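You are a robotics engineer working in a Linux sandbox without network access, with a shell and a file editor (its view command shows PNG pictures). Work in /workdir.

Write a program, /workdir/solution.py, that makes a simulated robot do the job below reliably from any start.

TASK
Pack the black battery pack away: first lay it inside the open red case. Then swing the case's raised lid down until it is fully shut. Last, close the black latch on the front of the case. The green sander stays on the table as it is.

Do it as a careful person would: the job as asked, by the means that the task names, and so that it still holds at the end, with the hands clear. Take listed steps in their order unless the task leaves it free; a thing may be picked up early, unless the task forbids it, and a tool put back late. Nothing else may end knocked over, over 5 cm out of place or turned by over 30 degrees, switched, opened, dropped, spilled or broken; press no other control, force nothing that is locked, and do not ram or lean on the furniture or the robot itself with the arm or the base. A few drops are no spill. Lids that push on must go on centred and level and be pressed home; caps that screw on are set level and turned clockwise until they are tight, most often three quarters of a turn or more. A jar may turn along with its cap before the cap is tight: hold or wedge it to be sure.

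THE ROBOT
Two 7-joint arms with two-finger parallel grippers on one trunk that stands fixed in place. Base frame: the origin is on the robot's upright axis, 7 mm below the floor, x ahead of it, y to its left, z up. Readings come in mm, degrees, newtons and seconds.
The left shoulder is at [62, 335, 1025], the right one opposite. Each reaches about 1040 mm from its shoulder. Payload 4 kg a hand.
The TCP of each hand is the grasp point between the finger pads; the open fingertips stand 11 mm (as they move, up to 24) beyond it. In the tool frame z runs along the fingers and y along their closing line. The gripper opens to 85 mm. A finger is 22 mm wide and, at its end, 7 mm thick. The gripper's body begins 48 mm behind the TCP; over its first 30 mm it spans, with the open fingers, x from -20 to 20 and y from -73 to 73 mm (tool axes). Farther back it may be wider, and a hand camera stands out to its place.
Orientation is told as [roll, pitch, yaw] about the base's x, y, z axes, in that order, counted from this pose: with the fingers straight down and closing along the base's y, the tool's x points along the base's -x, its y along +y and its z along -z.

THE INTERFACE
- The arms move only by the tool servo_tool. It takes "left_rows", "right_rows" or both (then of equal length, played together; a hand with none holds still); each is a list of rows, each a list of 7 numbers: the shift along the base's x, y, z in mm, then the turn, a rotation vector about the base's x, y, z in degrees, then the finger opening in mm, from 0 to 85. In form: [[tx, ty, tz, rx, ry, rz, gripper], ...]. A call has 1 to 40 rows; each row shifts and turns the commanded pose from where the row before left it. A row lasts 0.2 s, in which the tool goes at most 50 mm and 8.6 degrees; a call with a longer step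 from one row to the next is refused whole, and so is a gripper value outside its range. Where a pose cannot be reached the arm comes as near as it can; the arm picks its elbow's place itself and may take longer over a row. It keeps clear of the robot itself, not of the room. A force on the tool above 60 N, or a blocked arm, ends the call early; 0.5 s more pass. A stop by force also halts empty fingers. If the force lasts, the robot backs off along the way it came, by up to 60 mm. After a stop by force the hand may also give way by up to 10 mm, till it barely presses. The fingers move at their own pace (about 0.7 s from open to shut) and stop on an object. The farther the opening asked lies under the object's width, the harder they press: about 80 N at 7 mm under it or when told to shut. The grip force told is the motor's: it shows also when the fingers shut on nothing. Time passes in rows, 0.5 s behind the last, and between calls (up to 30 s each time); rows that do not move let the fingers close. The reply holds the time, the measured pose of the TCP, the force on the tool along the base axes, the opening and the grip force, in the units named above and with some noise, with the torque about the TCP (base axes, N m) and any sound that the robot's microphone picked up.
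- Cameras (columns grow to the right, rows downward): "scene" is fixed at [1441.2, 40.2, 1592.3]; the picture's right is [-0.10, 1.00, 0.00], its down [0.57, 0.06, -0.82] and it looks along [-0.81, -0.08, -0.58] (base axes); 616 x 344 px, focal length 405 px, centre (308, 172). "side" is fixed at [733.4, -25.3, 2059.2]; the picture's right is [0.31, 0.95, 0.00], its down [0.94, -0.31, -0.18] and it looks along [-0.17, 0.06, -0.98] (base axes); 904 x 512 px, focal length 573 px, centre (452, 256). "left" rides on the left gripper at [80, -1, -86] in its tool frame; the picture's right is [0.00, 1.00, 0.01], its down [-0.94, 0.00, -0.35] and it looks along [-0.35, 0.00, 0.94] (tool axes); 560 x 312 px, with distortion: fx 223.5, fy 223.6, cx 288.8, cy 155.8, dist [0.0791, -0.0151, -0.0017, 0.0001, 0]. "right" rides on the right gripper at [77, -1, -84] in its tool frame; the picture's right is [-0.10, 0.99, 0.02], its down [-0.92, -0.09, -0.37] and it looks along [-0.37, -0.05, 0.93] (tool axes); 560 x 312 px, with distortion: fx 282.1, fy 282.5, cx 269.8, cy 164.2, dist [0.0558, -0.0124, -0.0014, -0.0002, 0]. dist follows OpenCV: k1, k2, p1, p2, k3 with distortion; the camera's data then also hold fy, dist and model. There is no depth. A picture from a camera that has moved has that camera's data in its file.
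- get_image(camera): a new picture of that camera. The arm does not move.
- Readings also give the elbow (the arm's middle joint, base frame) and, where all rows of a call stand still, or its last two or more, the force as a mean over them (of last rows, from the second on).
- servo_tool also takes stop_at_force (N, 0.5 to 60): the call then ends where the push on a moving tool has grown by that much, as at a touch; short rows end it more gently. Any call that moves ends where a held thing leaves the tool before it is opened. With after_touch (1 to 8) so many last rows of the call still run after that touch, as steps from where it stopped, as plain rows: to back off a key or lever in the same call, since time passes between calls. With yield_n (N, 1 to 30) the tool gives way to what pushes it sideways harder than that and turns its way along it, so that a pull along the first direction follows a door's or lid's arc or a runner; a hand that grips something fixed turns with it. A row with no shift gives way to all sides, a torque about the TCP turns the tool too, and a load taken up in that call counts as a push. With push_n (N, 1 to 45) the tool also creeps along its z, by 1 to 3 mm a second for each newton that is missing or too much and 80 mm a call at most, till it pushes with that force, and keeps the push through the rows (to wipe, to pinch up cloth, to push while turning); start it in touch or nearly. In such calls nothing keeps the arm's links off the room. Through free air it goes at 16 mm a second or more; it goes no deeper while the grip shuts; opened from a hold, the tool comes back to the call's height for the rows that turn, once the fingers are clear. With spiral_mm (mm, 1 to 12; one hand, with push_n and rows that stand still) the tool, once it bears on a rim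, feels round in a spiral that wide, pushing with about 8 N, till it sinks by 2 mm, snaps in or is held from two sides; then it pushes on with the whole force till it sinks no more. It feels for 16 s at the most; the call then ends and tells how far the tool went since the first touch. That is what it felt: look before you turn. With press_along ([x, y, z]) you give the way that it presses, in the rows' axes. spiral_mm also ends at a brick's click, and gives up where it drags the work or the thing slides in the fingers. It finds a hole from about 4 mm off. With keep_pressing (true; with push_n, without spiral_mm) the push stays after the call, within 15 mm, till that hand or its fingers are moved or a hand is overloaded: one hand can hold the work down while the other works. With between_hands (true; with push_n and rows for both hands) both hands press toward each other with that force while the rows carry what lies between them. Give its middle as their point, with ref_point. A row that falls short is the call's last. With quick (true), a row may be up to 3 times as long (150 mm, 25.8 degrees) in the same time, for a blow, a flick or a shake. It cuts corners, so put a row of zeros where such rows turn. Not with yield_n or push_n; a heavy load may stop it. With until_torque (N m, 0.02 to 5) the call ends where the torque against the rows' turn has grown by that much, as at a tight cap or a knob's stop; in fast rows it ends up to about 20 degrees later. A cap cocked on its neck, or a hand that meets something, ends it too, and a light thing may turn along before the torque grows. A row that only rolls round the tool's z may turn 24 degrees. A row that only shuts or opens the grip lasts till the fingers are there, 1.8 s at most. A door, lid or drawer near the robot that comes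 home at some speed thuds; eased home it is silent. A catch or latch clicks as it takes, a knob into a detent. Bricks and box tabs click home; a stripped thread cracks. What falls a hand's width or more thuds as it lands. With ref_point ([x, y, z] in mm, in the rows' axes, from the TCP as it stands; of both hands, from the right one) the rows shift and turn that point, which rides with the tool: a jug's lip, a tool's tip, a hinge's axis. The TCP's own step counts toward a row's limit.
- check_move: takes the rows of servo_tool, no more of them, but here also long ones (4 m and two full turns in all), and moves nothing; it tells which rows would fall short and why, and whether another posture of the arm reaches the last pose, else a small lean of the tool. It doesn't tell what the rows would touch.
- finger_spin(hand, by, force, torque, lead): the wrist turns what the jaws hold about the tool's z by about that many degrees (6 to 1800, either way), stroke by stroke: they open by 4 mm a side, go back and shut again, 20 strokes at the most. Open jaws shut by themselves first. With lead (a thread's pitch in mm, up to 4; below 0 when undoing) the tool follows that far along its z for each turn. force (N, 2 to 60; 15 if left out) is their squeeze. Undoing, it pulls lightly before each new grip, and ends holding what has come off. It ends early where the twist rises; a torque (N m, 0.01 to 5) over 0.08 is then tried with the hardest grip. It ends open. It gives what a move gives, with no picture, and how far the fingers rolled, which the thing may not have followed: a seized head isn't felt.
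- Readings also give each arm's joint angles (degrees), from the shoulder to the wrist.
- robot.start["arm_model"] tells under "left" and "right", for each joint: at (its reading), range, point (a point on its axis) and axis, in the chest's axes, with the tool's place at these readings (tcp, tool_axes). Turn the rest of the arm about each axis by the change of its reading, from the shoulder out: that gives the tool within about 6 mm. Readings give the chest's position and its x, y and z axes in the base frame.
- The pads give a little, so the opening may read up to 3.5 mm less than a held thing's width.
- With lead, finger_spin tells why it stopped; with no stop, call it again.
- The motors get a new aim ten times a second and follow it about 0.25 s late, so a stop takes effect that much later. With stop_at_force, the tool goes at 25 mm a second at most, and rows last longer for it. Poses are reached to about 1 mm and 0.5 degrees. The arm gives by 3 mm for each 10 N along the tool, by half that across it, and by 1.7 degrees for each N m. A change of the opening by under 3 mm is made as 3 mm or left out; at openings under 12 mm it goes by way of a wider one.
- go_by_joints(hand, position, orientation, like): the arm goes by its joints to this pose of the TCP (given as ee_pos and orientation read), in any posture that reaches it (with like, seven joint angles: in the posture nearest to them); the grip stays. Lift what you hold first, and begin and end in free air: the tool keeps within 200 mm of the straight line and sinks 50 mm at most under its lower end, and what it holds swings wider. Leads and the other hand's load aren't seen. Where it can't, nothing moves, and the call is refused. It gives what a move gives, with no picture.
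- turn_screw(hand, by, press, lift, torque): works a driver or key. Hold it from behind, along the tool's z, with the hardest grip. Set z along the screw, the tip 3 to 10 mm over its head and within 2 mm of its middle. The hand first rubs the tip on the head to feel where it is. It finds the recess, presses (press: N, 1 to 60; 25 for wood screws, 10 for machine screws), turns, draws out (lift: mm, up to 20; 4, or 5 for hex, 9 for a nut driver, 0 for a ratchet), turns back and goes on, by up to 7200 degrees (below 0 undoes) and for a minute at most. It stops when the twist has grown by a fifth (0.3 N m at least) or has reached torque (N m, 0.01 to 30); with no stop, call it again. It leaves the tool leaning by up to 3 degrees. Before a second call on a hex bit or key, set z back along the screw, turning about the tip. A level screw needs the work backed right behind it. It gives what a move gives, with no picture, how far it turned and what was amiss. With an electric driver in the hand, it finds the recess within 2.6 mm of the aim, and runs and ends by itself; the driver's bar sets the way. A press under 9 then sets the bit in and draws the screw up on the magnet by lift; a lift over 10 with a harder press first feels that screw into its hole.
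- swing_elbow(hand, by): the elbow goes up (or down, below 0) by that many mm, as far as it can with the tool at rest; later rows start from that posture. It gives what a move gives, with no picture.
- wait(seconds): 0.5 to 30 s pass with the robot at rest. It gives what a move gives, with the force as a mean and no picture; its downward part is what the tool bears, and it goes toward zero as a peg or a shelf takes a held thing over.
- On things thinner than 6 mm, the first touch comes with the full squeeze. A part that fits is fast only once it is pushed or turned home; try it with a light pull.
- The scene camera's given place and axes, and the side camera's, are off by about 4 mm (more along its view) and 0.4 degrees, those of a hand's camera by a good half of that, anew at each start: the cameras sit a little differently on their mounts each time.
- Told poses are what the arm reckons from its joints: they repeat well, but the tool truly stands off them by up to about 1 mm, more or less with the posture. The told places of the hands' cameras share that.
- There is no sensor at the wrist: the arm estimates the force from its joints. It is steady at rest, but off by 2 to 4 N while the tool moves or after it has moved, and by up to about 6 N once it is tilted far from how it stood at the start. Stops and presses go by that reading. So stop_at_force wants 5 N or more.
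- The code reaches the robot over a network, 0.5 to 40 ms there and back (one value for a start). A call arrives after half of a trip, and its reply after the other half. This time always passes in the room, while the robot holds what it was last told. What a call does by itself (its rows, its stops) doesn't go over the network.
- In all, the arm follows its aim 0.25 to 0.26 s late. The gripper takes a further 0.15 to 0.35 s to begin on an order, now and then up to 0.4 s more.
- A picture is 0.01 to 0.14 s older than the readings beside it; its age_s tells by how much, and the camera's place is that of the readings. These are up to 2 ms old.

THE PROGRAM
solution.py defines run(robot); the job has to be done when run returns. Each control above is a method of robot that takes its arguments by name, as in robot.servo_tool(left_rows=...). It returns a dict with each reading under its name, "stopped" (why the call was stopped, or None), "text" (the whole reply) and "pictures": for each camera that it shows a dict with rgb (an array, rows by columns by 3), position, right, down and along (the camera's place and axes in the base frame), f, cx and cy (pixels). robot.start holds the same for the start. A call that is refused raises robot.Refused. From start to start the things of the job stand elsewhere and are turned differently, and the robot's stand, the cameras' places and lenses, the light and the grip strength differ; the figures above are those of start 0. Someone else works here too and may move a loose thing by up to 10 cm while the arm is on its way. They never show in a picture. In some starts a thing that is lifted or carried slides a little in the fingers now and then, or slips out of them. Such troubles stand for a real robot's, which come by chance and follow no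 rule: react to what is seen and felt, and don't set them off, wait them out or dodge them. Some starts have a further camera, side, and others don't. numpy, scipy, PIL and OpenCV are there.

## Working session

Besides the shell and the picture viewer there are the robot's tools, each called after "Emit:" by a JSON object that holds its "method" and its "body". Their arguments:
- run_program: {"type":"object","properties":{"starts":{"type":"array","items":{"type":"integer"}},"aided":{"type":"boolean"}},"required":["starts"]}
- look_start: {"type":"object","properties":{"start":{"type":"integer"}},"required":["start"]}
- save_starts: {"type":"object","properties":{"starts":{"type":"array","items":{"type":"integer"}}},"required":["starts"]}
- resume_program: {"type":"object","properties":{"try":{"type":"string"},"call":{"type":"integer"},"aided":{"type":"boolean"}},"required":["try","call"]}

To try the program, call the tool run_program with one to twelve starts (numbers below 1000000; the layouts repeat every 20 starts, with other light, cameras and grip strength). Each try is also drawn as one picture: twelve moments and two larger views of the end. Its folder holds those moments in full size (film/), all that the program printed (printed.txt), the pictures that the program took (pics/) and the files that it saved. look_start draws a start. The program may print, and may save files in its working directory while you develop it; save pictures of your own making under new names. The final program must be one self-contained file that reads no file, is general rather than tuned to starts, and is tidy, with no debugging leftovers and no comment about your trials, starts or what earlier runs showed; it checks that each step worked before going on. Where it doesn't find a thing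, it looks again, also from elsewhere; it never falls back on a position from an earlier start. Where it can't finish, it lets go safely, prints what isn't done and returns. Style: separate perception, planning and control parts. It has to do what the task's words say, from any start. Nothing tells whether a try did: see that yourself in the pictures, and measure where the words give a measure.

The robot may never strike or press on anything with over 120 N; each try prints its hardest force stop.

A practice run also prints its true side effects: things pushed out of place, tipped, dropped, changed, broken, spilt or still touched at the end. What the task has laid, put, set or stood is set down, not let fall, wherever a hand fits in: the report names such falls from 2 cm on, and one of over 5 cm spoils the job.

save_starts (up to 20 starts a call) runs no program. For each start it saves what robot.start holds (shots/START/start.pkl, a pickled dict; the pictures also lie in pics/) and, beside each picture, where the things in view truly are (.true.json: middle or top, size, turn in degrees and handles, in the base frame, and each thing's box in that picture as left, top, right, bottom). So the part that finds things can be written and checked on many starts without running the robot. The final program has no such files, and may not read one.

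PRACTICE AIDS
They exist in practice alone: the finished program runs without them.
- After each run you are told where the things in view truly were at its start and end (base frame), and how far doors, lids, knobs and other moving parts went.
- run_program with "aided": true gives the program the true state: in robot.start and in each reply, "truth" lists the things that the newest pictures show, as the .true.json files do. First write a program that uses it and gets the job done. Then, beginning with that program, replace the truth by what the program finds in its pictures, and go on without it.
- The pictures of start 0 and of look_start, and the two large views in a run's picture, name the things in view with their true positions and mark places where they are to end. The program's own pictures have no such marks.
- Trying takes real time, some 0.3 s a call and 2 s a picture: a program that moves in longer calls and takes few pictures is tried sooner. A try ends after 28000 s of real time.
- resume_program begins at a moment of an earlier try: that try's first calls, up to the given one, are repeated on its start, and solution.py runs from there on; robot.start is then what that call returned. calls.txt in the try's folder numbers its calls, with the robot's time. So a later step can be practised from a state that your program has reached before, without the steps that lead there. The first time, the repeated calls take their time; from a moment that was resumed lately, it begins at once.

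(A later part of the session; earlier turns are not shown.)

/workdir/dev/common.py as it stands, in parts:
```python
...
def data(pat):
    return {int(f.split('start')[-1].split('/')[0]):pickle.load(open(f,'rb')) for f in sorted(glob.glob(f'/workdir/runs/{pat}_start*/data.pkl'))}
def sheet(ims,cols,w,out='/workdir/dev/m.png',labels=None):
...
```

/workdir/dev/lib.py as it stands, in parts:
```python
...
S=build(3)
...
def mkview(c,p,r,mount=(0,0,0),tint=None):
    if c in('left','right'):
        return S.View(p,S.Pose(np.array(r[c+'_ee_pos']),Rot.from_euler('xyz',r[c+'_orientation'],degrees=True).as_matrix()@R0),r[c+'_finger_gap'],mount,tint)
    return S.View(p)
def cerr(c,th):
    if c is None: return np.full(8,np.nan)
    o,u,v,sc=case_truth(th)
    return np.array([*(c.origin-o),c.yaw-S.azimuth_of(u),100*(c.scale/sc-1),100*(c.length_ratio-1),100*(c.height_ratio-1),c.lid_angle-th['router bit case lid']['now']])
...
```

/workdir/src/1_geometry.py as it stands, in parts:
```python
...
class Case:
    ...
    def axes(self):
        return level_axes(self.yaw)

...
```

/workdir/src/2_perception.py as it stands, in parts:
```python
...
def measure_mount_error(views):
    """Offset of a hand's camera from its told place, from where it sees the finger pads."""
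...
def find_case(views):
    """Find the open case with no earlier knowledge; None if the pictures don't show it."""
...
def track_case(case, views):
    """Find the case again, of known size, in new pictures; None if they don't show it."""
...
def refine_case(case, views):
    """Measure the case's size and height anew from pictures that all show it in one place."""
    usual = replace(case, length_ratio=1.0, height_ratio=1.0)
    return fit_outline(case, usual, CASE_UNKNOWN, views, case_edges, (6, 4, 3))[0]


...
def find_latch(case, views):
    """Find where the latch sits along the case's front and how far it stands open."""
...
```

```bash
cd /workdir && cat src/2_perception.py
```

```text
# ======================================================================================
# Perception
# ======================================================================================

class View:
    """One picture with its camera. A hand's camera also knows its tool's pose and opening."""

    def __init__(self, picture, tool=None, gap=None, mount_error=(0, 0, 0), wood_tint=None):
        self.rgb = cv2.GaussianBlur(np.asarray(picture["rgb"], np.float32), (0, 0), 0.7)
        self.size = np.array(self.rgb.shape[1::-1])
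        self.axes = np.array([picture["right"], picture["down"], picture["along"]], float)
        self.position = np.array(picture["position"], float) + np.asarray(mount_error) @ self.axes
        self.focal = np.array([picture["f"], picture.get("fy", picture["f"])], float)
        self.centre = np.array([picture["cx"], picture["cy"]], float) - 0.5
        self.distortion = np.array(picture.get("dist", np.zeros(5)), float)
        self.tool, self.gap = tool, gap
        self.wood_tint = self._bright_tint() if wood_tint is None else wood_tint

    def to_camera(self, points):
        return (np.asarray(points, float) - self.position) @ self.axes.T

    def to_pixels(self, camera_points):
        x, y = np.moveaxis(camera_points[..., :2] / np.maximum(camera_points[..., 2:], 10), -1, 0)
        k1, k2, p1, p2, k3 = self.distortion
        r2 = np.minimum(x * x + y * y, 3.0)
        radial = 1 + r2 * (k1 + r2 * (k2 + r2 * k3))
        bent = np.stack([x * radial + 2 * p1 * x * y + p2 * (r2 + 2 * x * x),
                         y * radial + 2 * p2 * x * y + p1 * (r2 + 2 * y * y)], axis=-1)
        return self.centre + self.focal * bent

    def project(self, points):
        return self.to_pixels(self.to_camera(points))

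    def ray(self, pixel):
        return unit(np.append((pixel - self.centre) / self.focal, 1) @ self.axes)

    def rim_of(self, solid):
        """The vertices on a convex solid's silhouette, in order round it."""
        seen = self.to_camera(solid)
        flat = seen[:, :2] / np.maximum(seen[:, 2:], 10)
        return solid[cv2.convexHull(flat.astype(np.float32), returnPoints=False)[:, 0]]

    def paint(self, solids, shrink=1):
        """Mask of the pixels that convex solids cover."""
        mask = np.zeros(self.size[::-1] // shrink, np.uint8)
        for solid in solids:
            pixels = np.clip((self.project(self.rim_of(solid)) + 0.5) / shrink - 0.5, -2e4, 2e4)
            cv2.fillPoly(mask, [np.round(pixels * 8).astype(np.int32)], 1, shift=3)
        return mask

    @cached_property
    def clear(self):
        """1 where the camera's own gripper does not cover the picture."""
        covered = np.zeros(self.size[::-1], np.uint8)
        if self.tool is not None:
            inner, tip = self.gap / 2 - 2, fingertip_reach(self.gap)
            parts = [((-13, 13), (inner, inner + 16), (tip - 42, tip + 2)),
                     ((-20, 20), (inner - 3, inner + 40), (-60, tip - 38))]
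            covered = self.paint([self.tool.to_base(np.array(list(product(*part))) * [1, side, 1])
                                  for part in parts for side in (-1, 1)])
        return 1 - covered.astype(np.float32)

    @cached_property
    def tint(self):
        """Per pixel: how warm and how green its colour is, whatever the brightness."""
        red, green, blue = np.moveaxis(np.log(cv2.GaussianBlur(self.rgb, (0, 0), 0.8) + 8), -1, 0)
        return np.stack([red - blue, green - (red + blue) / 2], axis=-1)

    def _bright_tint(self):
        green = self.rgb[..., 1]
        bright = self.tint[green > np.median(green)]
        return np.median(bright[bright[:, 0] >= np.percentile(bright[:, 0], 30)], axis=0)

    @cached_property
    def redness(self):
        """About 0 on the surroundings and 1 on the purest red in the picture."""
        red, green, blue = np.moveaxis(self.rgb, -1, 0)
        raw = (red - green) / (red + green + 20) - 0.3 * np.maximum(green - blue, 0) / (green + blue + 20)
        plain = raw[raw < 0.15]
        low = np.median(plain) if plain.size else 0.05
        return (raw - low) / max(np.percentile(raw, 99) - low, 0.28)

    @cached_property
    def darkness(self):
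        """0 on the bright wood and red, about 1 on black plastic."""
        level = np.log(self.rgb[..., 0] + 8)
        return np.percentile(level, 75) - level

    @cached_property
    def green(self):
        """Likelihood of the sander's dark green."""
        return expit((self.tint[..., 1] - self.wood_tint[1] - 0.09) / 0.02) * expit((self.darkness - 0.3) / 0.08)

    @cached_property
    def black(self):
        """Likelihood of black plastic: dark, and neither warm like shaded wood nor green."""
        cool = expit((self.wood_tint[0] - 0.19 - self.tint[..., 0]) / 0.04)
        return cool * expit((self.darkness - 0.35) / 0.08) * (1 - self.green)


def sample(image, pixels):
    """Image values at sub-pixel places; 0 outside the picture."""
    return ndimage.map_coordinates(image, [pixels[..., 1], pixels[..., 0]], order=1, cval=0.0)


def normals_of(tangents):
    normals = np.stack([tangents[..., 1], -tangents[..., 0]], axis=-1)
    return normals / np.maximum(np.linalg.norm(normals, axis=-1, keepdims=True), 1e-9)


def measure_mount_error(views):
    """Offset of a hand's camera from its told place, from where it sees the finger pads."""
    steps = np.arange(-7, 7.1, 0.5)
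    shifts = np.array(list(product(steps, steps, steps[::2])))
    score = np.zeros(len(shifts))
    for view, side in product(views, (-1, 1)):
        y, tip = view.gap / 2, fingertip_reach(view.gap)
        # Each edge: its two ends, and the direction in which the picture gets brighter.
        edges = np.array([[(11, y + 1.3, tip - 34), (11, y + 1.3, tip - 4), (0, 1, 0)],
                          [(11, y + 7.6, tip - 34), (11, y + 7.6, tip - 16), (0, -1, 0)],
                          [(-11, y, tip - 24), (-11, y, tip - 2), (0, -1, 0)],
                          [(-9, y, tip), (8, y, tip), (0, -1, 0)],
                          [(10.5, y + 1, tip - 0.5), (10.5, y + 7, tip - 0.5), (1, 0, 1)]]) * [1, side, 1]
        for first, last, brighter in edges:
            line = view.tool.to_base(np.linspace(first, last, 8))
            pixels = view.project(line)
            normal = normals_of(pixels[-1] - pixels[0])
            normal *= np.sign(normal @ (view.project(view.tool.to_base(first + brighter)) - pixels[0]))
            moved = view.to_pixels(view.to_camera(line) - shifts[:, None])
            step = sample(view.darkness, moved - normal) - sample(view.darkness, moved + normal)
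            score += (np.tanh(step / 0.3) * np.all(moved < view.size - 3, axis=-1)).mean(axis=1)
    return shifts[np.argmax(score / len(views) - 0.01 * (shifts ** 2).sum(axis=1))]


class EdgeMatches(NamedTuple):
    """Points on a model's silhouette, each between two vertices, and the edges seen near them."""
    first: np.ndarray
    second: np.ndarray
    share: np.ndarray
    normals: np.ndarray
    found: np.ndarray
    sought: int

    def misfit(self, view, vertices):
        points = vertices[self.first] + self.share[:, None] * (vertices[self.second] - vertices[self.first])
        return ((view.project(points) - self.found) * self.normals).sum(axis=1)


def silhouette_points(view, solids, spacing=5):
    """Evenly spread points on the solids' joint silhouette: vertex pairs and shares."""
    rows, start = [], 0
    for solid in solids:
        seen = view.to_camera(solid)
        flat = (seen[:, :2] / np.maximum(seen[:, 2:], 10)).astype(np.float32)
        ring = cv2.convexHull(flat, returnPoints=False)[:, 0]
        others = view.paint([other for other in solids if other is not solid])
        others = cv2.dilate(others, np.ones((9, 9), np.uint8)).astype(np.float32)
        for a, b in zip(ring, np.roll(ring, -1)):
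            count = int(min(round(np.linalg.norm(flat[a] - flat[b]) * view.focal[0] / spacing), 150))
            if count and min(seen[a, 2], seen[b, 2]) > 20:
                shares = (np.arange(count) + 0.5) / count
                free = sample(others, view.project(solid[a] + shares[:, None] * (solid[b] - solid[a]))) < 0.5
                rows += [(start + a, start + b, share) for share in shares[free]]
        start += len(solid)
    rows = np.array(rows).reshape(-1, 3)
    return rows[:, 0].astype(int), rows[:, 1].astype(int), rows[:, 2]


def match_edges(view, solids, image, usable, reach):
    """Look across the silhouette, `reach` pixels either way, for the steepest fall in `image`."""
    first, second, share = silhouette_points(view, solids)
    vertices = np.vstack(solids)
    spans = vertices[second] - vertices[first]
    points = vertices[first] + share[:, None] * spans
    pixels = view.project(points)
    normals = normals_of(view.project(points + 1e-3 * spans) - pixels)
    offsets = np.arange(-reach, reach + 0.1, 0.25)
    lines = pixels[:, None] + offsets[:, None] * normals[:, None]
    across = 1.2 * normals[:, None]
    fall = sample(image, lines - across) - sample(image, lines + across)
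    fall *= (sample(usable, lines - 2 * across) > 0.9) & (sample(usable, lines + 2 * across) > 0.9)
    best = np.argmax(fall * (1 - 0.3 * (offsets / reach) ** 2), axis=1)
    each = np.arange(len(best))
    in_view = sample(usable, pixels) > 0.9
    good = in_view & (fall[each, best] > 0.08) & (np.abs(offsets[best]) < reach)
    return EdgeMatches(first[good], second[good], share[good], normals[good],
                       lines[each, best][good], int(in_view.sum()))


def fit_outline(model, expected, spreads, views, images, reaches):
    """Adjust the fields named in `spreads` until the model's silhouette lies on picture edges.

    Each field is drawn toward its value in `expected`, within its spread. `images` gives, for a
    view, a map that falls at the outline and a mask of usable pixels. Each picture may shift as
    a whole by its camera's uncertainty. Returns the model and the share of its outline found.
    """
    names = list(spreads)
    maps = [images(view) for view in views]
    slack = np.repeat([1.0 if view.tool is not None else 4.0 for view in views], 2)
    sigma = np.concatenate([list(spreads.values()), slack])
    mean = np.concatenate([[getattr(expected, name) for name in names], 0 * slack])
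    state = np.concatenate([[getattr(model, name) for name in names], 0 * slack])

    def build(values):
        return replace(model, **dict(zip(names, map(float, values))))

    def misfit(values):
        vertices = np.vstack(build(values).solids())
        shifts = values[len(names):].reshape(-1, 2)
        return np.concatenate([match.misfit(view, vertices) + match.normals @ shift
                               for match, view, shift in zip(matches, views, shifts)])

    for reach in reaches:
        solids = build(state).solids()
        matches = [match_edges(view, solids, *pair, reach if view.tool is not None else max(reach, 9))
                   for view, pair in zip(views, maps)]
        for tolerance in np.geomspace(max(reach / 2, 1.0), max(reach / 6, 0.8), 4):
            error = misfit(state)
            slopes = np.column_stack([(misfit(state + 1e-3 * step) - error) / 1e-3 for step in np.diag(sigma)])
            weights = 0.3 / (1 + (error / tolerance) ** 2)
            state = state - sigma * np.linalg.solve(
                slopes.T @ (weights[:, None] * slopes) + np.eye(len(state)),
                slopes.T @ (weights * error) + (state - mean) / sigma)
    return build(state), np.sum(np.abs(misfit(state)) < 1.5) / max(sum(m.sought for m in matches), 15)


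# ---- The case ----

CASE_UNKNOWN = dict(x=50, y=50, table=50, yaw=15, scale=0.1, length_ratio=0.03, height_ratio=0.03, lid_angle=15)
CASE_KNOWN = dict(x=50, y=50, table=1.5, yaw=15, scale=0.003, lid_angle=10)
SHRINK = 4


def red_region(view):
    """Mask of the large red thing in the picture."""
    labels, count = ndimage.label(ndimage.binary_opening(view.redness > 0.36, iterations=2))
    cores = np.bincount(labels[view.redness > 0.7], minlength=count + 1)
    cores[0] = 0
    return ndimage.binary_fill_holes((cores > max(0.1 * cores.max(), 150))[labels])


def red_overlap(views):
    """A function that scores a case by its overlap with the red regions, and their middle rays."""
    targets, rays = [], []
    for view in views:
        region = red_region(view)
        if region.any():
            size = tuple(int(n) for n in view.size // SHRINK)
            red, clear = (cv2.resize(np.float32(mask), size, interpolation=cv2.INTER_AREA)
                          for mask in (region, view.clear))
            targets.append((view, red * clear, (1 - red) * clear))
            rays.append((view.position, view.ray(np.array(ndimage.center_of_mass(region))[::-1])))

    def overlap(case):
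        solids, total = case.solids(), 0.0
        for view, red, other in targets:
            drawn = view.paint(solids, SHRINK)
            total += (drawn * red).sum() / (red.sum() + 0.7 * (drawn * other).sum() + 1)
        return total / max(len(targets), 1)

    return overlap, rays


def climb(score, model, steps, evaluations):
    """Maximise a score over the model's fields named in `steps`."""
    def build(moves):
        return replace(model, **{name: getattr(model, name) + step * float(move)
                                 for (name, step), move in zip(steps.items(), moves)})

    simplex = np.vstack([np.zeros(len(steps)), np.eye(len(steps))])
    result = optimize.minimize(lambda moves: -score(build(moves)), simplex[0], method="Nelder-Mead",
                               options=dict(initial_simplex=simplex, maxfev=evaluations, xatol=0.03, fatol=1e-3))
    return build(result.x)


def case_edges(view):
    return np.minimum(view.redness, 0.6), view.clear * (view.darkness < 0.9)


def find_case(views):
    """Find the open case with no earlier knowledge; None if the pictures don't show it."""
    overlap, rays = red_overlap(views)
    if len(rays) < 2:
        return None
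    across = [np.eye(3) - np.outer(ray, ray) for _, ray in rays]
    middle = np.linalg.lstsq(sum(across), sum(a @ place for a, (place, _) in zip(across, rays)), rcond=None)[0]
    guesses = [climb(overlap, Case(*(middle + 80 * heading(yaw + 90) - 90 * UP), yaw),
                     dict(x=50, y=50, table=50, yaw=20), 90) for yaw in range(-180, 180, 60)]
    case = max(guesses, key=overlap)
    for _ in range(2):
        case = climb(overlap, case, dict(x=20, y=20, table=20, yaw=6, scale=0.05, lid_angle=8), 300)
    case, support = fit_outline(case, case, CASE_UNKNOWN, views, case_edges, (10, 6, 4))
    return replace(case, yaw=wrapped(case.yaw)) if support > 0.4 and overlap(case) > 0.55 else None


def track_case(case, views):
    """Find the case again, of known size, in new pictures; None if they don't show it."""
    overlap, _ = red_overlap(views)
    moved = climb(overlap, case, dict(x=40, y=40, yaw=10, lid_angle=10), 200)
    fits = [fit_outline(start, start, CASE_KNOWN, views, case_edges, (14, 8, 4, 3)) for start in (case, moved)]
    case, support = max(fits, key=lambda fit: fit[1])
    return case if support > 0.4 and overlap(case) > 0.5 else None


def refine_case(case, views):
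    """Measure the case's size and height anew from pictures that all show it in one place."""
    usual = replace(case, length_ratio=1.0, height_ratio=1.0)
    return fit_outline(case, usual, CASE_UNKNOWN, views, case_edges, (6, 4, 3))[0]


# ---- The latch ----

def find_latch(case, views):
    """Find where the latch sits along the case's front and how far it stands open."""
    plate = np.array([(a, r) for a in np.linspace(-17, 17, 9) for r in np.linspace(1, 41, 11)
                      if abs(a) > 15 or not 18 < r < 38])
    beside = np.array([(a, r) for a in (-26, -23, 23, 26) for r in np.linspace(1, 41, 9)]
                      + [(a, r) for a in np.linspace(-17, 17, 7) for r in (48, 51)])
    maps = [np.float32(expit((view.darkness - 0.5) / 0.12) * expit((0.4 - view.redness) / 0.06)) for view in views]

    def contrast(latch):
        return np.mean([sample(dark, view.project(latch.on_plate(plate))).mean()
                        - sample(dark, view.project(latch.on_plate(beside))).mean()
                        for view, dark in zip(views, maps)])

    limit = case.length / 2 - 30
    latch = max((Latch(case, offset, angle) for offset in np.arange(-limit, limit, 5)
                 for angle in range(0, 111, 10)), key=contrast)
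    latch = climb(contrast, latch, dict(offset=3, angle=5), 60)
    return latch if contrast(latch) > 0.45 else None


# ---- The battery pack ----

PACK_SPREADS = dict(x=20, y=20, foot=2, yaw=15, length=4, width=5, height=3)
CELL = 4.0
SEARCH_X = np.arange(160, 1150, CELL)
SEARCH_Y = np.arange(-600, 600, CELL)


def pack_kernels(length, width, yaw):
    """Averaging kernels for the inside of the pack's top and for a band around it."""
    steps = np.arange(-22, 23) * CELL
    grid = np.stack(np.meshgrid(steps, steps, indexing="ij"), axis=-1)
    beyond = (np.abs(grid @ level_axes(yaw)[:2, :2].T) - [length / 2, width / 2]).max(axis=-1)
    return [np.float32(mask / mask.sum()) for mask in (beyond < -2, (beyond > 3) & (beyond < 15))]


def spot_pack(case, views, near=None):
    """The best pack-sized black rectangle at the height of the pack's top, and its score."""
    length, width, height = PACK_SIZE * case.scale
    grid = np.stack(np.meshgrid(SEARCH_X, SEARCH_Y, [case.table + height], indexing="ij"), axis=-1)[:, :, 0]
    layers = []
    for view in views:
        pixels = view.project(grid)
        seen = sample(view.clear, pixels) * (view.to_camera(grid)[..., 2] > 30)
        black, green = (np.float32(sample(image, pixels) * seen) for image in (view.black, view.green))
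        lettered = cv2.morphologyEx(black, cv2.MORPH_CLOSE, np.ones((4, 4), np.uint8))
        layers.append((np.float32(seen), lettered - green, black + green, 1.0 if view.tool is not None else 0.4))
    allowed = True if near is None else np.linalg.norm(grid[..., :2] - near[:2], axis=-1) < 170
    best, best_score = None, 0.0
    for yaw in range(0, 180, 10):
        inside, around = pack_kernels(length, width, yaw)
        total, weight = 0.0, 0.25
        for seen, top, clutter, trust in layers:
            seen_inside, seen_around = (cv2.filter2D(seen, -1, kernel) for kernel in (inside, around))
            contrast = (cv2.filter2D(top, -1, inside) / np.maximum(seen_inside, 0.3)
                        - cv2.filter2D(clutter, -1, around) / np.maximum(seen_around, 0.3))
            share = trust * seen_inside * seen_around
            total, weight = total + share * contrast, weight + share
        score = total / weight * allowed
        index = np.unravel_index(np.argmax(score), score.shape)
        if score[index] > best_score:
            foot = case.table + case.wall * case.encloses(grid[index])
            best, best_score = Pack(*grid[index][:2], foot, yaw, length, width, height), score[index]
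    return best, best_score


def pack_edges(view):
    return np.minimum(view.darkness, 1.2) * 0.6 + view.black * 0.4, view.clear


def measure_pack(pack, views, reaches=(14, 8, 4, 3)):
    """Fit the pack to close pictures; returns it and the share of its outline found."""
    return fit_outline(pack, pack, PACK_SPREADS, views, pack_edges, reaches)
```

```bash
cd /workdir && cat dev/base.py dev/exp4.py dev/mk.sh dev/common.py dev/lib.py dev/t_start.py
```

```text
import numpy as np, pickle, time
from scipy.spatial.transform import Rotation as Rot
R0=np.diag([-1.,1.,-1.])
UP=np.array([0,0,1.])
def unit(v):
    v=np.asarray(v,float); return v/np.linalg.norm(v)
def rot(axis,deg): return Rot.from_rotvec(unit(axis)*np.radians(deg)).as_matrix()
def frame(z,x):
    z=unit(z); x=unit(np.asarray(x,float)-np.dot(x,z)*z); return np.column_stack([x,np.cross(z,x),z])
def leaning(az,tilt):
    h=np.array([np.cos(np.radians(az)),np.sin(np.radians(az)),0]); t=np.radians(tilt)
    return frame(h*np.sin(t)-UP*np.cos(t),h*np.cos(t)+UP*np.sin(t))
class Rig:
    def __init__(s,robot):
        s.robot=robot; s.last=robot.start; s.grip={h:min(85,s.last[h+'_finger_gap']) for h in('left','right')}; s.shots=[]
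    def pose(s,h):
        return np.array(s.last[h+'_ee_pos'],float),Rot.from_euler('xyz',s.last[h+'_orientation'],degrees=True).as_matrix()@R0
    def rows(s,h,way,mm=40,deg=8):
        p,R=s.pose(h); rows=[]
        for q,Q in way:
            Q=R if Q is None else Q; q=p if q is None else np.asarray(q,float)
            w=Rot.from_matrix(Q@R.T).as_rotvec(degrees=True)
            n=max(1,int(np.ceil(max(np.linalg.norm(q-p)/mm,np.linalg.norm(w)/deg))))
            rows+=[[*map(float,(q-p)/n),*map(float,w/n),float(s.grip[h])]]*n
            p,R=q,Q
        return rows
    def go(s,h,way,mm=40,deg=8,tag='',**kw):
        rows=s.rows(h,way,mm,deg)
        for i in range(0,len(rows),40):
            s.last=s.robot.servo_tool(**{h+'_rows':rows[i:i+40]},**kw)
            if s.last['stopped']: break
        p,R=s.pose(h)
        q=way[-1][0]
        print(tag,h,'t',s.last['time'],'at',p,'err',None if q is None else np.round(p-q,1),'F',s.last[h+'_wrist_force'],'gap',s.last[h+'_finger_gap'],'J',np.round(s.last[h+'_joint angles']).astype(int),'stop',(s.last['stopped'] or '')[:75],{k:v for k,v in s.last.items() if k not in s.robot.start and 'allow' not in k and 'stopped' not in k})
        return s.last
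    def fingers(s,h,g):
        s.grip[h]=g; s.last=s.robot.servo_tool(**{h+'_rows':[[0,0,0,0,0,0,g]]})
    def look(s,c):
        r=s.robot.get_image(camera=c); s.truth=r.get('truth')
        return r['pictures'][c]
def things(r): return {t['name']:t for t in r['truth']}
def case_truth(th):
    c=th['red router bit case'];l=th['router bit case lid']
    top=np.array(c['top']); sc=c['size'][0]/320
    v=unit(np.r_[top[:2]-np.array(l['pivot'])[:2],0]); u=np.cross(v,UP)
    o=np.array([top[0],top[1],l['pivot'][2]-66*sc])
    return o,u,v,sc
def run(robot):
    g=Rig(robot); th=things(robot.start); data=[]
    def snap(tag,*cams):
        for c in cams:
            p=g.look(c); th.update(things({'truth':g.truth})); data.append((tag,c,p,dict(th),{k:v for k,v in g.last.items() if k not in('pictures','truth','text')}))
        pickle.dump(data,open('data.pkl','wb'))
        print('   >>',tag,[(n[-5:],th[n].get('now'),th[n].get('pivot',th[n].get('centre'))) for n in('router bit case lid','router bit case latch','battery pack')])
    def P(a,b,c):
        o,u,v,sc=case_truth(th); return o+sc*(a*u+b*v+c*UP)
    for c,p in robot.start['pictures'].items(): data.append(('start',c,p,dict(th),{k:v for k,v in g.last.items() if k not in('pictures','truth','text')}))
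    def jump(h,p,R):
        sg=1 if h=='left' else -1
        w=np.asarray(p)-R[:,2]*310-[62,335*sg,0]; az=np.degrees(np.arctan2(w[1],w[0]))
        g.last=robot.go_by_joints(hand=h,position=list(map(float,p)),orientation=list(map(float,Rot.from_matrix(R@R0.T).as_euler('xyz',degrees=True))),like=[float(-sg*az),35,0,80,0,40,0])
        print('jump',h,g.last['time'],g.pose(h)[0],g.last[h+'_joint angles'],g.last['stopped'])
    def elbow(h):
        g.last=robot.swing_elbow(hand=h,by=200); print('elbow',g.last['time'],g.last[h+'_joint angles'],[l for l in g.last['text'].split('\n') if not l.startswith(('left_','right_','chest','time')) and 'allow' not in l])
    g.go('right',[([420,-330,1270],rot(UP,-35)@R0),([400,-500,1250],rot(UP,-60)@R0)])
    jump('left',P(-200,90,400),leaning(-30,45))
    snap('survey','left','right','scene')
    for att in range(4):
        b=th['battery pack']; c=np.array(b['centre'])
        g.go('left',[(c+[60,20,190],leaning(-40,15))]); snap('bat0','left')
        b=th['battery pack']; c=np.array(b['centre']); az=(b['yaw']+55+90)%180-90-55
        R=leaning(az,30); h=unit(R[:,2]*[1,1,0])
        g.go('left',[(c+UP*110-h*25,R)],tag='over'); snap('bat1','left')
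        b=th['battery pack']; c=np.array(b['centre']); az=(b['yaw']+55+90)%180-90-55; R=leaning(az,30); gp=c+UP*6
        g.grip['left']=b['size'][1]+12
        g.go('left',[(gp+UP*55,R)],tag='hover'); snap('bat2','left')
        g.go('left',[(gp,R)],mm=10,stop_at_force=10,tag='down')
        hh=g.pose('left')[0][2]-b['foot_top_z'][0]
        g.fingers('left',0)
        r=g.go('left',[(gp+UP*120,R)],mm=25,tag='lift')
        if not r['stopped']:
            snap('held0','left')
            R=leaning(-25,30)
            r=g.go('left',[(P(-230,20,180),R)],tag='carry')
        if not r['stopped']: snap('held1','left'); break
        g.fingers('left',85); snap('lost','left','scene')
    pp=P(-55,25,6)+UP*hh
    g.go('left',[(pp+UP*120,R),(pp+UP*20,R)],tag='carry')
    g.go('left',[(pp-UP*8,R)],mm=3,stop_at_force=8,tag='set')
    g.fingers('left',85)
    g.go('left',[(pp+UP*130,R)],tag='up'); snap('laid','left')
    o,u,v,sc=case_truth(th); yaw=np.degrees(np.arctan2(u[1],u[0]))
    g.go('left',[(P(-220,-20,300),leaning(yaw-15,50))],tag='view'); elbow('left'); snap('case','left')
    o,u,v,sc=case_truth(th); yaw=np.degrees(np.arctan2(u[1],u[0]))
    hinge=P(0,-140,66)
    def cage(a,back=0):
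        gam=np.radians(np.interp(a,[0,105],[18,-5])); a=np.radians(a); be=np.radians(20)
        d=v*np.cos(a)+UP*np.sin(a); n=UP*np.cos(a)-v*np.sin(a)
        z=(u*np.cos(be)-d*np.sin(be))*np.cos(gam)-n*np.sin(gam)
        R=frame(z,u*np.sin(be)+d*np.cos(be)); y=R[:,1]*np.sign(R[:,1]@n)
        return hinge+sc*(-180*u+235*d)+y*(40-12)+z*(22-14-back)+z*12*np.tan(gam)*0,R
    g.grip['left']=80
    g.go('left',[cage(105,100)],tag='pre'); snap('precage','left')
    g.go('left',[cage(105)],mm=20,tag='cage')
    g.go('left',[cage(a) for a in np.linspace(100,12,21)],tag='swing')
    p,R=g.pose('left'); y=R[:,1]*np.sign(R[2,1]); z=R[:,2]
    end=P(-180,95,66)+y*(40+7)+z*(10-14)
    g.go('left',[(end+UP*15,R)],mm=8)
    g.go('left',[(end-UP*10,R)],mm=2,stop_at_force=6,tag='end'); snap('ajar','left')
    p,R=g.pose('left')
    g.go('left',[(p-9*u-UP*5,R),(p-22*u-UP*5,R)],mm=2,tag='out')
    g.grip['left']=85
    g.go('left',[(p-50*u+UP*30,R),(P(-200,250,190),leaning(yaw-50,65))],tag='away'); elbow('left'); snap('shut','left','right','scene')
    o,u,v,sc=case_truth(th); yaw=np.degrees(np.arctan2(u[1],u[0]))
    def latch(vv,zz,pitch):
        R=leaning(yaw-55,90-pitch)
        return P(-115.3,147+vv,44+zz)-R[:,2]*24+v*4,R
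    g.go('left',[latch(100,30,20)],tag='front'); snap('latch0','left')
    g.grip['left']=0; g.grip['right']=0
    R=leaning(yaw+45,45)
    tip=P(-115,-140,92)-v*11
    jump('right',tip-R[:,2]*24+UP*250-v*20,R); g.go('right',[(tip-R[:,2]*24+UP*150-v*20,R),(tip-R[:,2]*24-v*15,R)],tag='behind'); snap('back','right')
    g.go('right',[(tip-R[:,2]*24+v*4,R)],mm=2,stop_at_force=5,tag='brace')
    g.go('left',[latch(70,-20,20)],tag='front')
    g.go('left',[latch(30,-18,20)],mm=10,stop_at_force=10,tag='under')
    g.go('left',[latch(30,30,20),latch(45,35,15),latch(35,40,10)],mm=6,tag='liftl'); snap('latch1','left')
    r=g.go('left',[latch(-20,40,10)],mm=2,stop_at_force=12,tag='push')
    p,R=g.pose('left')
    for i in range(14):
        if 'heard' in r or np.linalg.norm(r['left_wrist_force'])>45: break
        r=g.go('left',[(g.pose('left')[0]-v*2,R)],mm=2,tag='more'); print(r['right_wrist_force'])
    r=g.go('left',[latch(45,42,13)],tag='back'); print([l for l in r['text'].split('\n') if not l.startswith(('left_','right_','chest'))])
    g.grip['left']=85
    g.go('left',[latch(100,30,20)],tag='back')
    p,R=g.pose('right'); g.go('right',[(p-v*15,R),(p-v*30+UP*100,R)])
    snap('latch2','left')
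cat dev/base.py $1 > solution.py; sed -i 's/^def run(robot):/def _run(robot):/' solution.py; cat >> solution.py <<'F'
def run(robot):
    import contextlib
    with open('log.txt','w') as f, contextlib.redirect_stdout(f): _run(robot)
F
import pickle,json,numpy as np,cv2,sys,os
def load(i):
    s=pickle.load(open(f'/workdir/shots/{i}/start.pkl','rb'))
    th={}
    for c in s['pictures']:
        for t in json.load(open(f'/workdir/shots/{i}/pics/000_{c}.true.json'))['things']:
            t.pop('box',None); th[t['name']]=t
    return s,th
from base import *
def loadpic(f):
    p=json.load(open(f[:-4]+'.json')); p={k:(np.array(v) if isinstance(v,list) else v) for k,v in p.items()}
    p['rgb']=cv2.imread(f)[:,:,::-1].copy(); return p
def proj(p,X):
    d=np.asarray(X,float)-p['position']; z=d@p['along']; x=d@p['right']/z; y=d@p['down']/z
    if 'dist' in p:
        k1,k2,p1,p2,k3=p['dist']; r=x*x+y*y; g=1+k1*r+k2*r*r+k3*r**3
        x,y=x*g+2*p1*x*y+p2*(r+2*x*x),y*g+p1*(r+2*y*y)+2*p2*x*y
    return np.stack([p['cx']+p['f']*x,p['cy']+p.get('fy',p['f'])*y],-1)
def rect(p,o,a,b,ra,rb,size=520,step=10):
    k=size/(ra[1]-ra[0]); A,B=np.meshgrid(ra[0]+np.arange(size)/k,rb[1]-np.arange(int((rb[1]-rb[0])*k))/k)
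    m=proj(p,o+A[...,None]*a+B[...,None]*b).astype(np.float32)-0.5
    im=cv2.remap(p['rgb'],m[...,0],m[...,1],cv2.INTER_CUBIC); im=(255*(im/255)**0.7).astype(np.uint8); ov=im.copy()
    for x in range(-(-ra[0]//step)*step,ra[1],step):
        cv2.line(ov,(int((x-ra[0])*k),0),(int((x-ra[0])*k),2000),(0,255,255),1)
    for y in range(-(-rb[0]//step)*step,rb[1],step):
        cv2.line(ov,(0,int((rb[1]-y)*k)),(2000,int((rb[1]-y)*k)),(0,255,255),1)
    im=cv2.addWeighted(im,.75,ov,.25,0)
    for x in range(-(-ra[0]//step)*step,ra[1],step): cv2.putText(im,str(x),(int((x-ra[0])*k)+1,10),0,.35,(255,255,0))
    for y in range(-(-rb[0]//step)*step,rb[1],step): cv2.putText(im,str(y),(1,int((rb[1]-y)*k)-2),0,.35,(255,255,0))
    return im
import glob
def data(pat):
    return {int(f.split('start')[-1].split('/')[0]):pickle.load(open(f,'rb')) for f in sorted(glob.glob(f'/workdir/runs/{pat}_start*/data.pkl'))}
def sheet(ims,cols,w,out='/workdir/dev/m.png',labels=None):
    h=w*312//560; L=[]
    for i,im in enumerate(ims):
        if im.ndim==2: im=np.dstack([im]*3)
        im=cv2.resize(np.ascontiguousarray(im),(w,h),interpolation=cv2.INTER_AREA)
        if labels: cv2.putText(im,str(labels[i]),(4,14),0,0.45,(255,255,0),1)
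        L.append(im)
    while len(L)%cols: L.append(np.zeros_like(L[0]))
    cv2.imwrite(out,np.vstack([np.hstack(L[i:i+cols]) for i in range(0,len(L),cols)])[:,:,::-1])
from common import *
import types,time
def build(parts):
    m=types.ModuleType('sol'); sys.modules['sol']=m
    exec(compile(''.join(open(f).read() for f in sorted(glob.glob('/workdir/src/*.py'))[:parts]),'sol','exec'),m.__dict__); return m
S=build(3)
np.set_printoptions(precision=1,suppress=True,linewidth=200)
def mkview(c,p,r,mount=(0,0,0),tint=None):
    if c in('left','right'):
        return S.View(p,S.Pose(np.array(r[c+'_ee_pos']),Rot.from_euler('xyz',r[c+'_orientation'],degrees=True).as_matrix()@R0),r[c+'_finger_gap'],mount,tint)
    return S.View(p)
def cerr(c,th):
    if c is None: return np.full(8,np.nan)
    o,u,v,sc=case_truth(th)
    return np.array([*(c.origin-o),c.yaw-S.azimuth_of(u),100*(c.scale/sc-1),100*(c.length_ratio-1),100*(c.height_ratio-1),c.lid_angle-th['router bit case lid']['now']])
def perr(p,th):
    b=th['battery pack']
    if p is None: return np.full(6,np.nan)
    return np.array([p.x-b['centre'][0],p.y-b['centre'][1],p.top-b['foot_top_z'][1],S.wrapped(p.yaw-b['yaw'],180),p.length-b['size'][0],p.width-b['size'][1]])
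from lib import *
E=[]
for i in map(int,sys.argv[2:]):
    s,th=load(i); t=time.time()
    V=[];M=[]
    for c,p in s['pictures'].items():
        if c=='side' and sys.argv[1]=='noside': continue
        v=mkview(c,p,s)
        if v.tool is not None: m=S.measure_mount_error([v]); v=mkview(c,p,s,m); M+=list(m)
        V.append(v)
    c=S.find_case(V); pk,sc=S.spot_pack(c,V) if c else (None,0)
    e=np.r_[cerr(c,th),perr(pk,th)[[0,1,3]],10*sc,M]; E.append(e)
    print(i,e[:8],e[8:12],e[12:],round(time.time()-t,1))
print('mean',np.nanmean(E,0));print('sd',np.nanstd(E,0))
```

```bash
cd /workdir/dev && nproc && cat > t_pack.py <<'E'
from lib import *
D=data('00[67]')
for k,d in D.items():
    # mount from start+survey
    Vs=[(tag,c,p,th,r) for tag,c,p,th,r in d]
    lv=[mkview(c,p,r) for tag,c,p,th,r in d if c=='left' and tag in('start','survey')]
    m=S.measure_mount_error(lv)
    ms=[S.measure_mount_error([mkview(c,p,r)]) for tag,c,p,th,r in d if c=='left' and tag in('start','survey','bat0','bat1','bat2','case')][:6]
    print(k,'mount',m,' | '.join(str(x) for x in ms))
E
python t_pack.py
```

```text
2
26 mount [ 1.  -1.5  0. ] [ 1. -1.  0.] | [ 1.  -1.5  0. ] | [ 1. -2.  1.] | [ 1. -1. -1.] | [ 1.  -1.5  0. ] | [ 1.  -0.5 -2. ]
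33 mount [-1.5  0.  -4. ] [-1.  -0.5 -3. ] | [-1.5  0.5 -4. ] | [-1.5  0.5 -4. ] | [-1.5 -0.5 -3. ] | [-1.  -0.5 -3. ] | [-1.5 -0.5 -4. ]
37 mount [-2.  -2.5 -2. ] [-2.  -2.5 -2. ] | [-2.  -2.5 -2. ] | [-2. -2. -2.] | [-2. -3. -2.] | [-2. -3. -2.] | [-2. -3. -2.]
39 mount [-1.   0.5  1. ] [-1.   0.5  1. ] | [-1.   0.5  2. ] | [-1.   0.5  2. ] | [-1.  0.  1.] | [-1.  0.  2.] | [-0.5  0.   2. ]
20 mount [-1.  -3.5 -7. ] [-1.  -3.5 -7. ] | [-1. -4. -6.] | [-1. -4. -6.] | [-1. -4. -7.] | [-1. -4. -7.] | [-1. -4. -6.]
21 mount [-0.5 -2.   4. ] [-0.5 -1.5  3. ] | [-0.5 -2.5  4. ] | [-1. -2.  4.] | [ 0. -1.  2.] | [-0.5 -1.   1. ] | [-0.5 -1.   2. ]
22 mount [2.  0.5 4. ] [2.  0.5 4. ] | [1.5 0.  4. ] | [1.5 0.  4. ] | [ 1.5 -0.5  4. ] | [2. 0. 4.] | [1.5 0.5 2. ]
23 mount [ 0.5 -2.5  0. ] [ 0.5 -2.   0. ] | [ 0.5 -3.   0. ] | [ 0.  -2.5  0. ] | [ 0.5 -2.5  0. ] | [ 0.5 -3.   0. ] | [ 0.5 -3.5  1. ]
24 mount [2.  1.5 5. ] [2.  1.5 5. ] | [2.  1.5 5. ] | [1.5 1.  6. ] | [2.5 1.  5. ] | [2. 3. 2.] | [2.  2.5 3. ]
27 mount [ 1.5 -3.5 -2. ] [ 1.  -3.5 -1. ] | [ 1.5 -3.5 -2. ] | [ 1. -4. -1.] | [ 1.5 -4.5 -2. ] | [ 1.  -4.5 -1. ] | [ 1.5 -5.  -1. ]
28 mount [-0.5  0.   1. ] [0. 0. 1.] | [-0.5  0.   1. ] | [-1.  0.  1.] | [ 0.   2.5 -3. ] | [-0.5  0.   1. ] | [-0.5  0.5  0. ]
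29 mount [-2.5 -4.5  2. ] [-2.5 -4.5  2. ] | [-2.5 -4.   1. ] | [-2.5 -4.5  2. ] | [-2.5 -4.5  2. ] | [-2.5 -5.   2. ] | [-2.5 -3.   0. ]
```

```bash
cd /workdir/dev && python - <<'E'
from lib import *
D=data('00[67]')
d=D[26]
ims=[p['rgb'] for tag,c,p,th,r in d if c in('left',)]
lab=[tag for tag,c,p,th,r in d if c in('left',)]
sheet(ims,4,420,labels=lab)
print(json.dumps(d[0][3],indent=0)[:2500].replace('\n',' '))
E
```

```text
{ "battery pack": { "name": "battery pack", "centre": [ 397.0, -113.0, 817.0 ], "size": [ 106.0, 59.0, 51.0 ], "yaw": 6.0, "tilt": 0, "foot_top_z": [ 792.0, 843.0 ] }, "red router bit case": { "name": "red router bit case", "top": [ 868.0, 95.0, 798.0 ], "size": [ 338.0, 253.0 ], "yaw": 180.0 }, "router bit case lid": { "name": "router bit case lid", "centre": [ 867.0, -126.0, 996.0 ], "handles": [ [ 867.0, -145.0, 1143.0 ] ], "moves": "turns", "axis": [ 1.0, 0.0, 0.0 ], "pivot": [ 867.0, -53.0, 862.0 ], "now": 105.0, "shut_open": [ 0.0, 105.0 ] }, "router bit case latch": { "name": "router bit case latch", "centre": [ 746.0, 270.0, 842.0 ], "handles": [ [ 747.0, 292.0, 845.0 ] ], "moves": "turns", "axis": [ -1.0, 0.0, 0.0 ], "pivot": [ 746.0, 251.0, 839.0 ], "now": 80.0, "shut_open": [ 0.0, 80.0 ] } }
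```

View /workdir/dev/m.png

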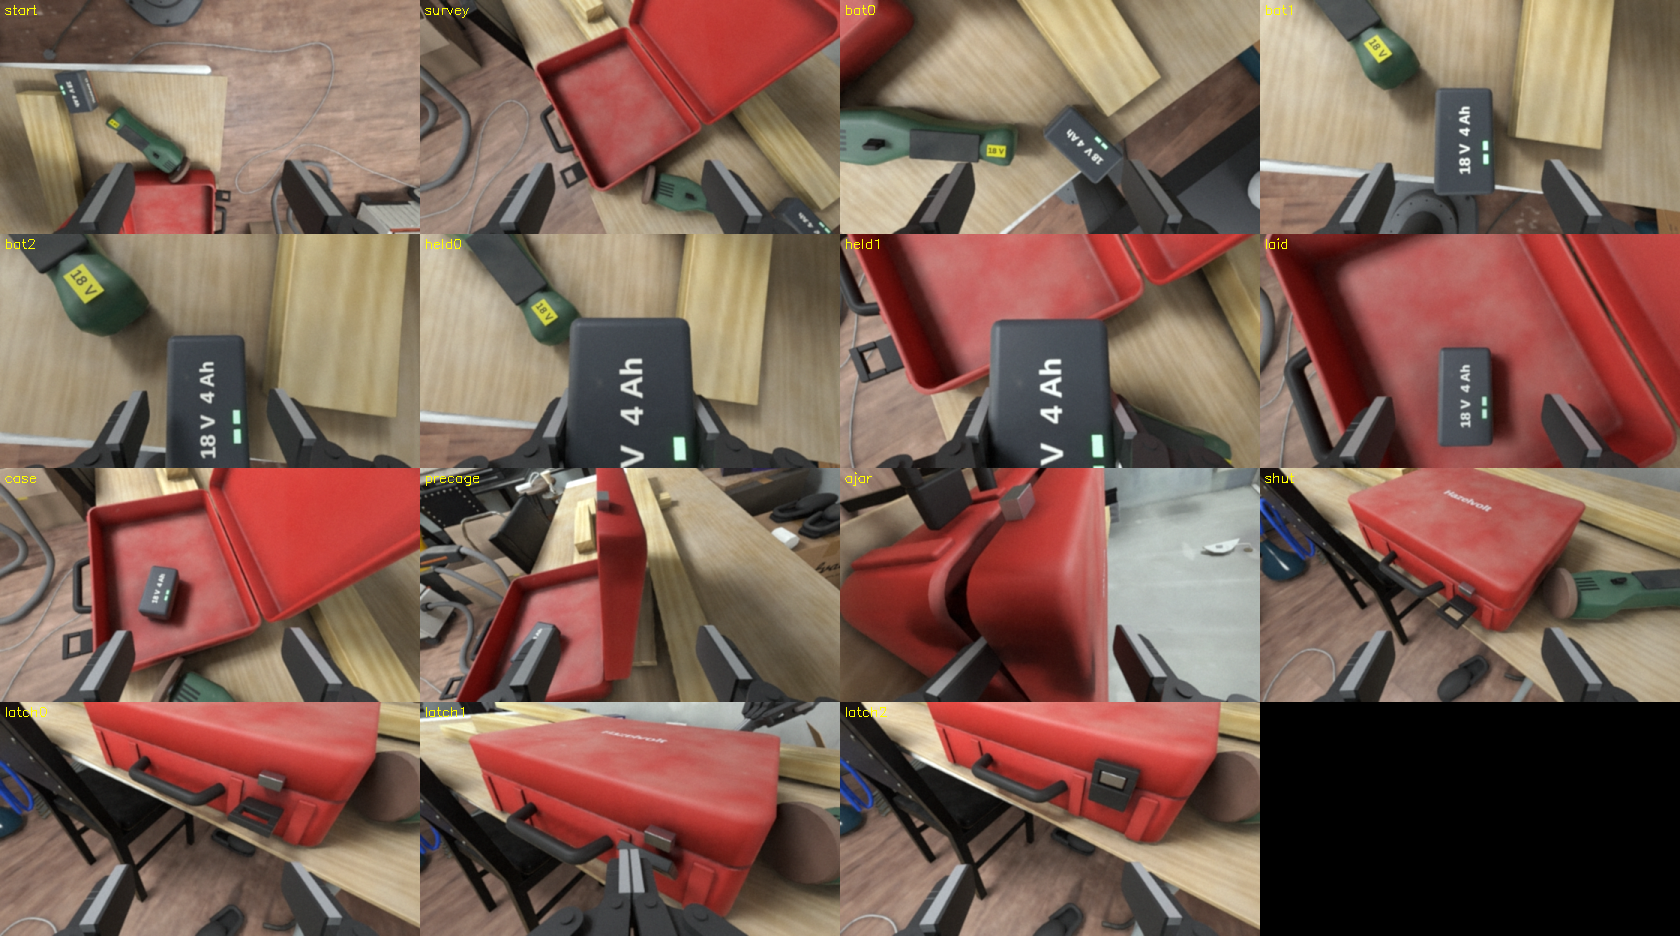

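```bash
cd /workdir/dev && cat > t_case.py <<'E'
from lib import *
D=data('00[67]')
useM=sys.argv[1]=='m'
E={}
def rec(n,e): E.setdefault(n,[]).append(e)
for k,d in D.items():
    M={c:(S.measure_mount_error([mkview(cc,p,r) for tag,cc,p,th,r in d if cc==c and tag in('start','survey')]) if useM else (0,0,0)) for c in('left','right')}
    def V(*tags,cams=('left','right','scene')): return [mkview(c,p,r,M.get(c)) for tag,c,p,th,r in d if tag in tags and c in cams]
    def T(t): return [th for tag,c,p,th,r in d if tag==t][-1]
    t=time.time()
    c0=S.find_case(V('start')); rec('start',cerr(c0,T('start')))
    c1=S.refine_case(c0,V('start','survey')); rec('survey',cerr(c1,T('survey')))
    c1b=S.refine_case(c1,V('start','survey','case','precage')); rec('survey+case',cerr(c1b,T('case')))
    c2=S.track_case(c1b,V('case')); rec('case',cerr(c2,T('case')))
    c3=S.track_case(c1b,V('precage')); rec('precage',cerr(c3,T('precage')))
    c4=S.track_case(S.replace(c1b,lid_angle=0),V('shut')); rec('shut',cerr(c4,T('shut')))
    c5=S.track_case(S.replace(c1b,lid_angle=0),V('shut','latch0',cams=['left'])); rec('shutL',cerr(c5,T('shut')))
    L=[]
    for tg in('shut','latch0','latch1','latch2'):
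        cc=S.track_case(c5,V(tg,cams=['left'])) if tg=='latch2' else c5
        l=S.find_latch(cc,V(tg,cams=['left'])) if cc else None; tl=T(tg)['router bit case latch']
        L.append((None,tl['now']) if l is None else (np.r_[(l.pivot-tl['pivot'])@cc.axes.T,l.angle,tl['now']]))
    print(k,*L,round(time.time()-t,1))
for n,e in E.items():
    e=np.array(e); print(n,'nan',np.isnan(e[:,0]).sum(),'\n  mean',np.nanmean(e,0),'\n  sd  ',np.nanstd(e,0),'\n  max ',np.nanmax(abs(e),0))
E
python t_case.py m > m.txt 2>&1 & python t_case.py 0 > n.txt 2>&1; wait; cat m.txt; echo; grep -A3 -E '^(survey|case|shutL)' n.txt
```

```text
26 [-2.7 -2.4 -3.  36.3 80. ] [ 1.8 -2.4 -3.  80.8 80. ] [ 1.9 -2.4 -3.  30.5 36.8] [ 0.4 -1.8 -2.2  0.5  0. ] 2.3
33 [-3.4 -0.5 -0.8 34.7 80. ] [-0.3 -0.5 -0.8 60.9 80. ] [-6.2 -0.5 -0.8  1.7 34.7] [ 1.1 -1.4 -0.6 -0.3  0. ] 2.2
37 [-4.1 -0.5 -1.5 23.7 80. ] [ 1.7 -0.5 -1.5 83.6 80. ] [ 2.2 -0.5 -1.5 29.6 36.4] [ 0.1 -0.2 -1.3  0.5  0. ] 2.2
39 [-4.7 -1.7 -1.9 23.5 80. ] [ 0.7 -1.7 -1.9 82.2 80. ] [-1.1 -1.7 -1.9 30.6 37.3] [-0.8 -1.  -1.4 -0.3  0. ] 2.3
20 [-3.3 -1.6 -3.9 48.7 80. ] [ 3.2 -1.6 -3.9 83.9 80. ] [-1.2 -1.6 -3.9 41.5 34.2] [ 2.6 -2.9 -3.6 -1.1  5.4] 2.2
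21 [-3.5 -0.8 -0.1 23.2 80. ] [-0.9 -0.8 -0.1 60.1 80. ] [-2.6 -0.8 -0.1 41.  34.6] [ 1.  -0.2  0.5  1.9  6.1] 2.2
22 [-4.5 -0.9 -0.2 24.2 80. ] [ 1.3 -0.9 -0.2 81.8 80. ] [-0.3 -0.9 -0.2 31.2 36. ] [ 2.6 -1.3  0.1  2.   5.5] 2.2
23 [-3.5  0.6 -0.7 34.4 80. ] [ 2.3  0.6 -0.7 83.5 80. ] [ 1.3  0.6 -0.7 29.4 35.2] [ 0.6  0.2 -0.4  5.8  5.3] 2.2
24 [-4.8 -5.4 -2.2 35.4 80. ] [ 0.2 -5.4 -2.2 80.  80. ] [-0.1 -5.4 -2.2 32.9 39.6] [-0.4 -4.6 -1.5 -0.5  0. ] 2.1
27 [-3.  -1.6 -3.5 22.5 80. ] [ 2.2 -1.6 -3.5 79.  80. ] [ 2.  -1.6 -3.5 13.5 35.3] [ 1.9 -2.2 -3.6 -2.8  5.8] 2.2
28 [-1.6 -1.3 -3.  35.7 80. ] [ 1.3 -1.3 -3.  60.1 80. ] [ 1.2 -1.3 -3.  28.5 35.6] [ 1.7 -2.7 -2.8  4.3  5.4] 2.1
29 [-1.1 -2.8 -1.3 23.5 80. ] [ 0.6 -2.8 -1.3 59.6 80. ] [ 2.8 -2.8 -1.3 32.  38.5] [ 1.7 -2.6 -1.  -0.7  5.9] 2.1
start nan 0 
  mean [-0.7  0.7 -2.6 -0.1  0.5 -0.2 -0.2 -0. ] 
  sd   [3.  1.9 2.9 0.3 0.5 0.5 0.5 0.2] 
  max  [6.1 4.7 6.9 0.5 1.3 1.6 1.  0.4]
survey nan 0 
  mean [ 0.5 -0.1 -2.8 -0.1  0.6 -0.4 -0.2 -0.2] 
  sd   [1.9 1.6 2.1 0.3 0.4 0.4 0.7 0.3] 
  max  [3.8 3.  6.3 0.6 1.3 1.1 1.7 0.7]
survey+case nan 0 
  mean [ 1.5 -0.1 -2.1 -0.1  0.6 -0.4 -1.6 -0.1] 
  sd   [1.3 1.5 1.6 0.3 0.4 0.3 1.1 0.2] 
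  max  [3.4 3.7 5.3 0.5 1.2 1.1 3.6 0.5]
case nan 0 
  mean [ 1.7 -0.8 -2.   0.   0.6 -0.4 -1.6  0.6] 
  sd   [1.5 1.8 1.6 0.3 0.4 0.3 1.1 0.8] 
  max  [4.3 4.9 5.3 0.7 1.2 1.1 3.6 1.5]
precage nan 0 
  mean [ 2.7  0.6 -2.2 -0.   0.6 -0.4 -1.6 -0. ] 
  sd   [1.6 1.7 1.5 0.2 0.4 0.3 1.1 0.2] 
  max  [5.5 3.5 4.8 0.4 1.2 1.1 3.6 0.4]
shut nan 0 
  mean [ 0.3 -2.7 -1.3  0.1  0.7 -0.4 -1.6  0.4] 
  sd   [1.2 1.8 1.5 0.3 0.4 0.3 1.1 0.3] 
  max  [2.6 6.9 4.3 0.5 1.4 1.1 3.6 0.8]
shutL nan 0 
  mean [-0.  -2.8 -0.9  0.   0.7 -0.4 -1.6  0.4] 
  sd   [1.3 1.8 1.4 0.3 0.4 0.3 1.1 0.3] 
  max  [2.5 6.7 4.1 0.6 1.4 1.1 3.6 0.8]

survey nan 0 
  mean [-0.1  0.6 -1.9 -0.1  0.4 -0.3 -0.3 -0.1] 
  sd   [2.3 1.8 3.9 0.3 0.5 0.4 0.8 0.3] 
  max  [ 3.   3.9 11.4  0.6  1.2  1.1  1.9  0.6]
survey+case nan 0 
  mean [ 0.5  0.4 -2.4 -0.1  0.6 -0.3 -1.8 -0.1] 
  sd   [2.2 1.8 3.8 0.3 0.5 0.3 1.5 0.2] 
  max  [ 3.2  3.9 12.7  0.5  1.4  1.   3.8  0.3]
case nan 0 
  mean [ 0.6 -0.4 -2.5  0.   0.6 -0.3 -1.8  0.8] 
  sd   [2.4 2.4 4.1 0.3 0.5 0.3 1.5 0.7] 
  max  [ 4.   4.9 13.3  0.8  1.3  1.   3.8  2.1]
--
shutL nan 0 
  mean [-0.7 -1.9 -1.6 -0.   0.7 -0.3 -1.8  0.4] 
  sd   [1.8 2.7 3.8 0.3 0.5 0.3 1.5 0.3] 
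  max  [ 3.7  5.2 11.4  0.6  1.5  1.   3.8  0.8]
```

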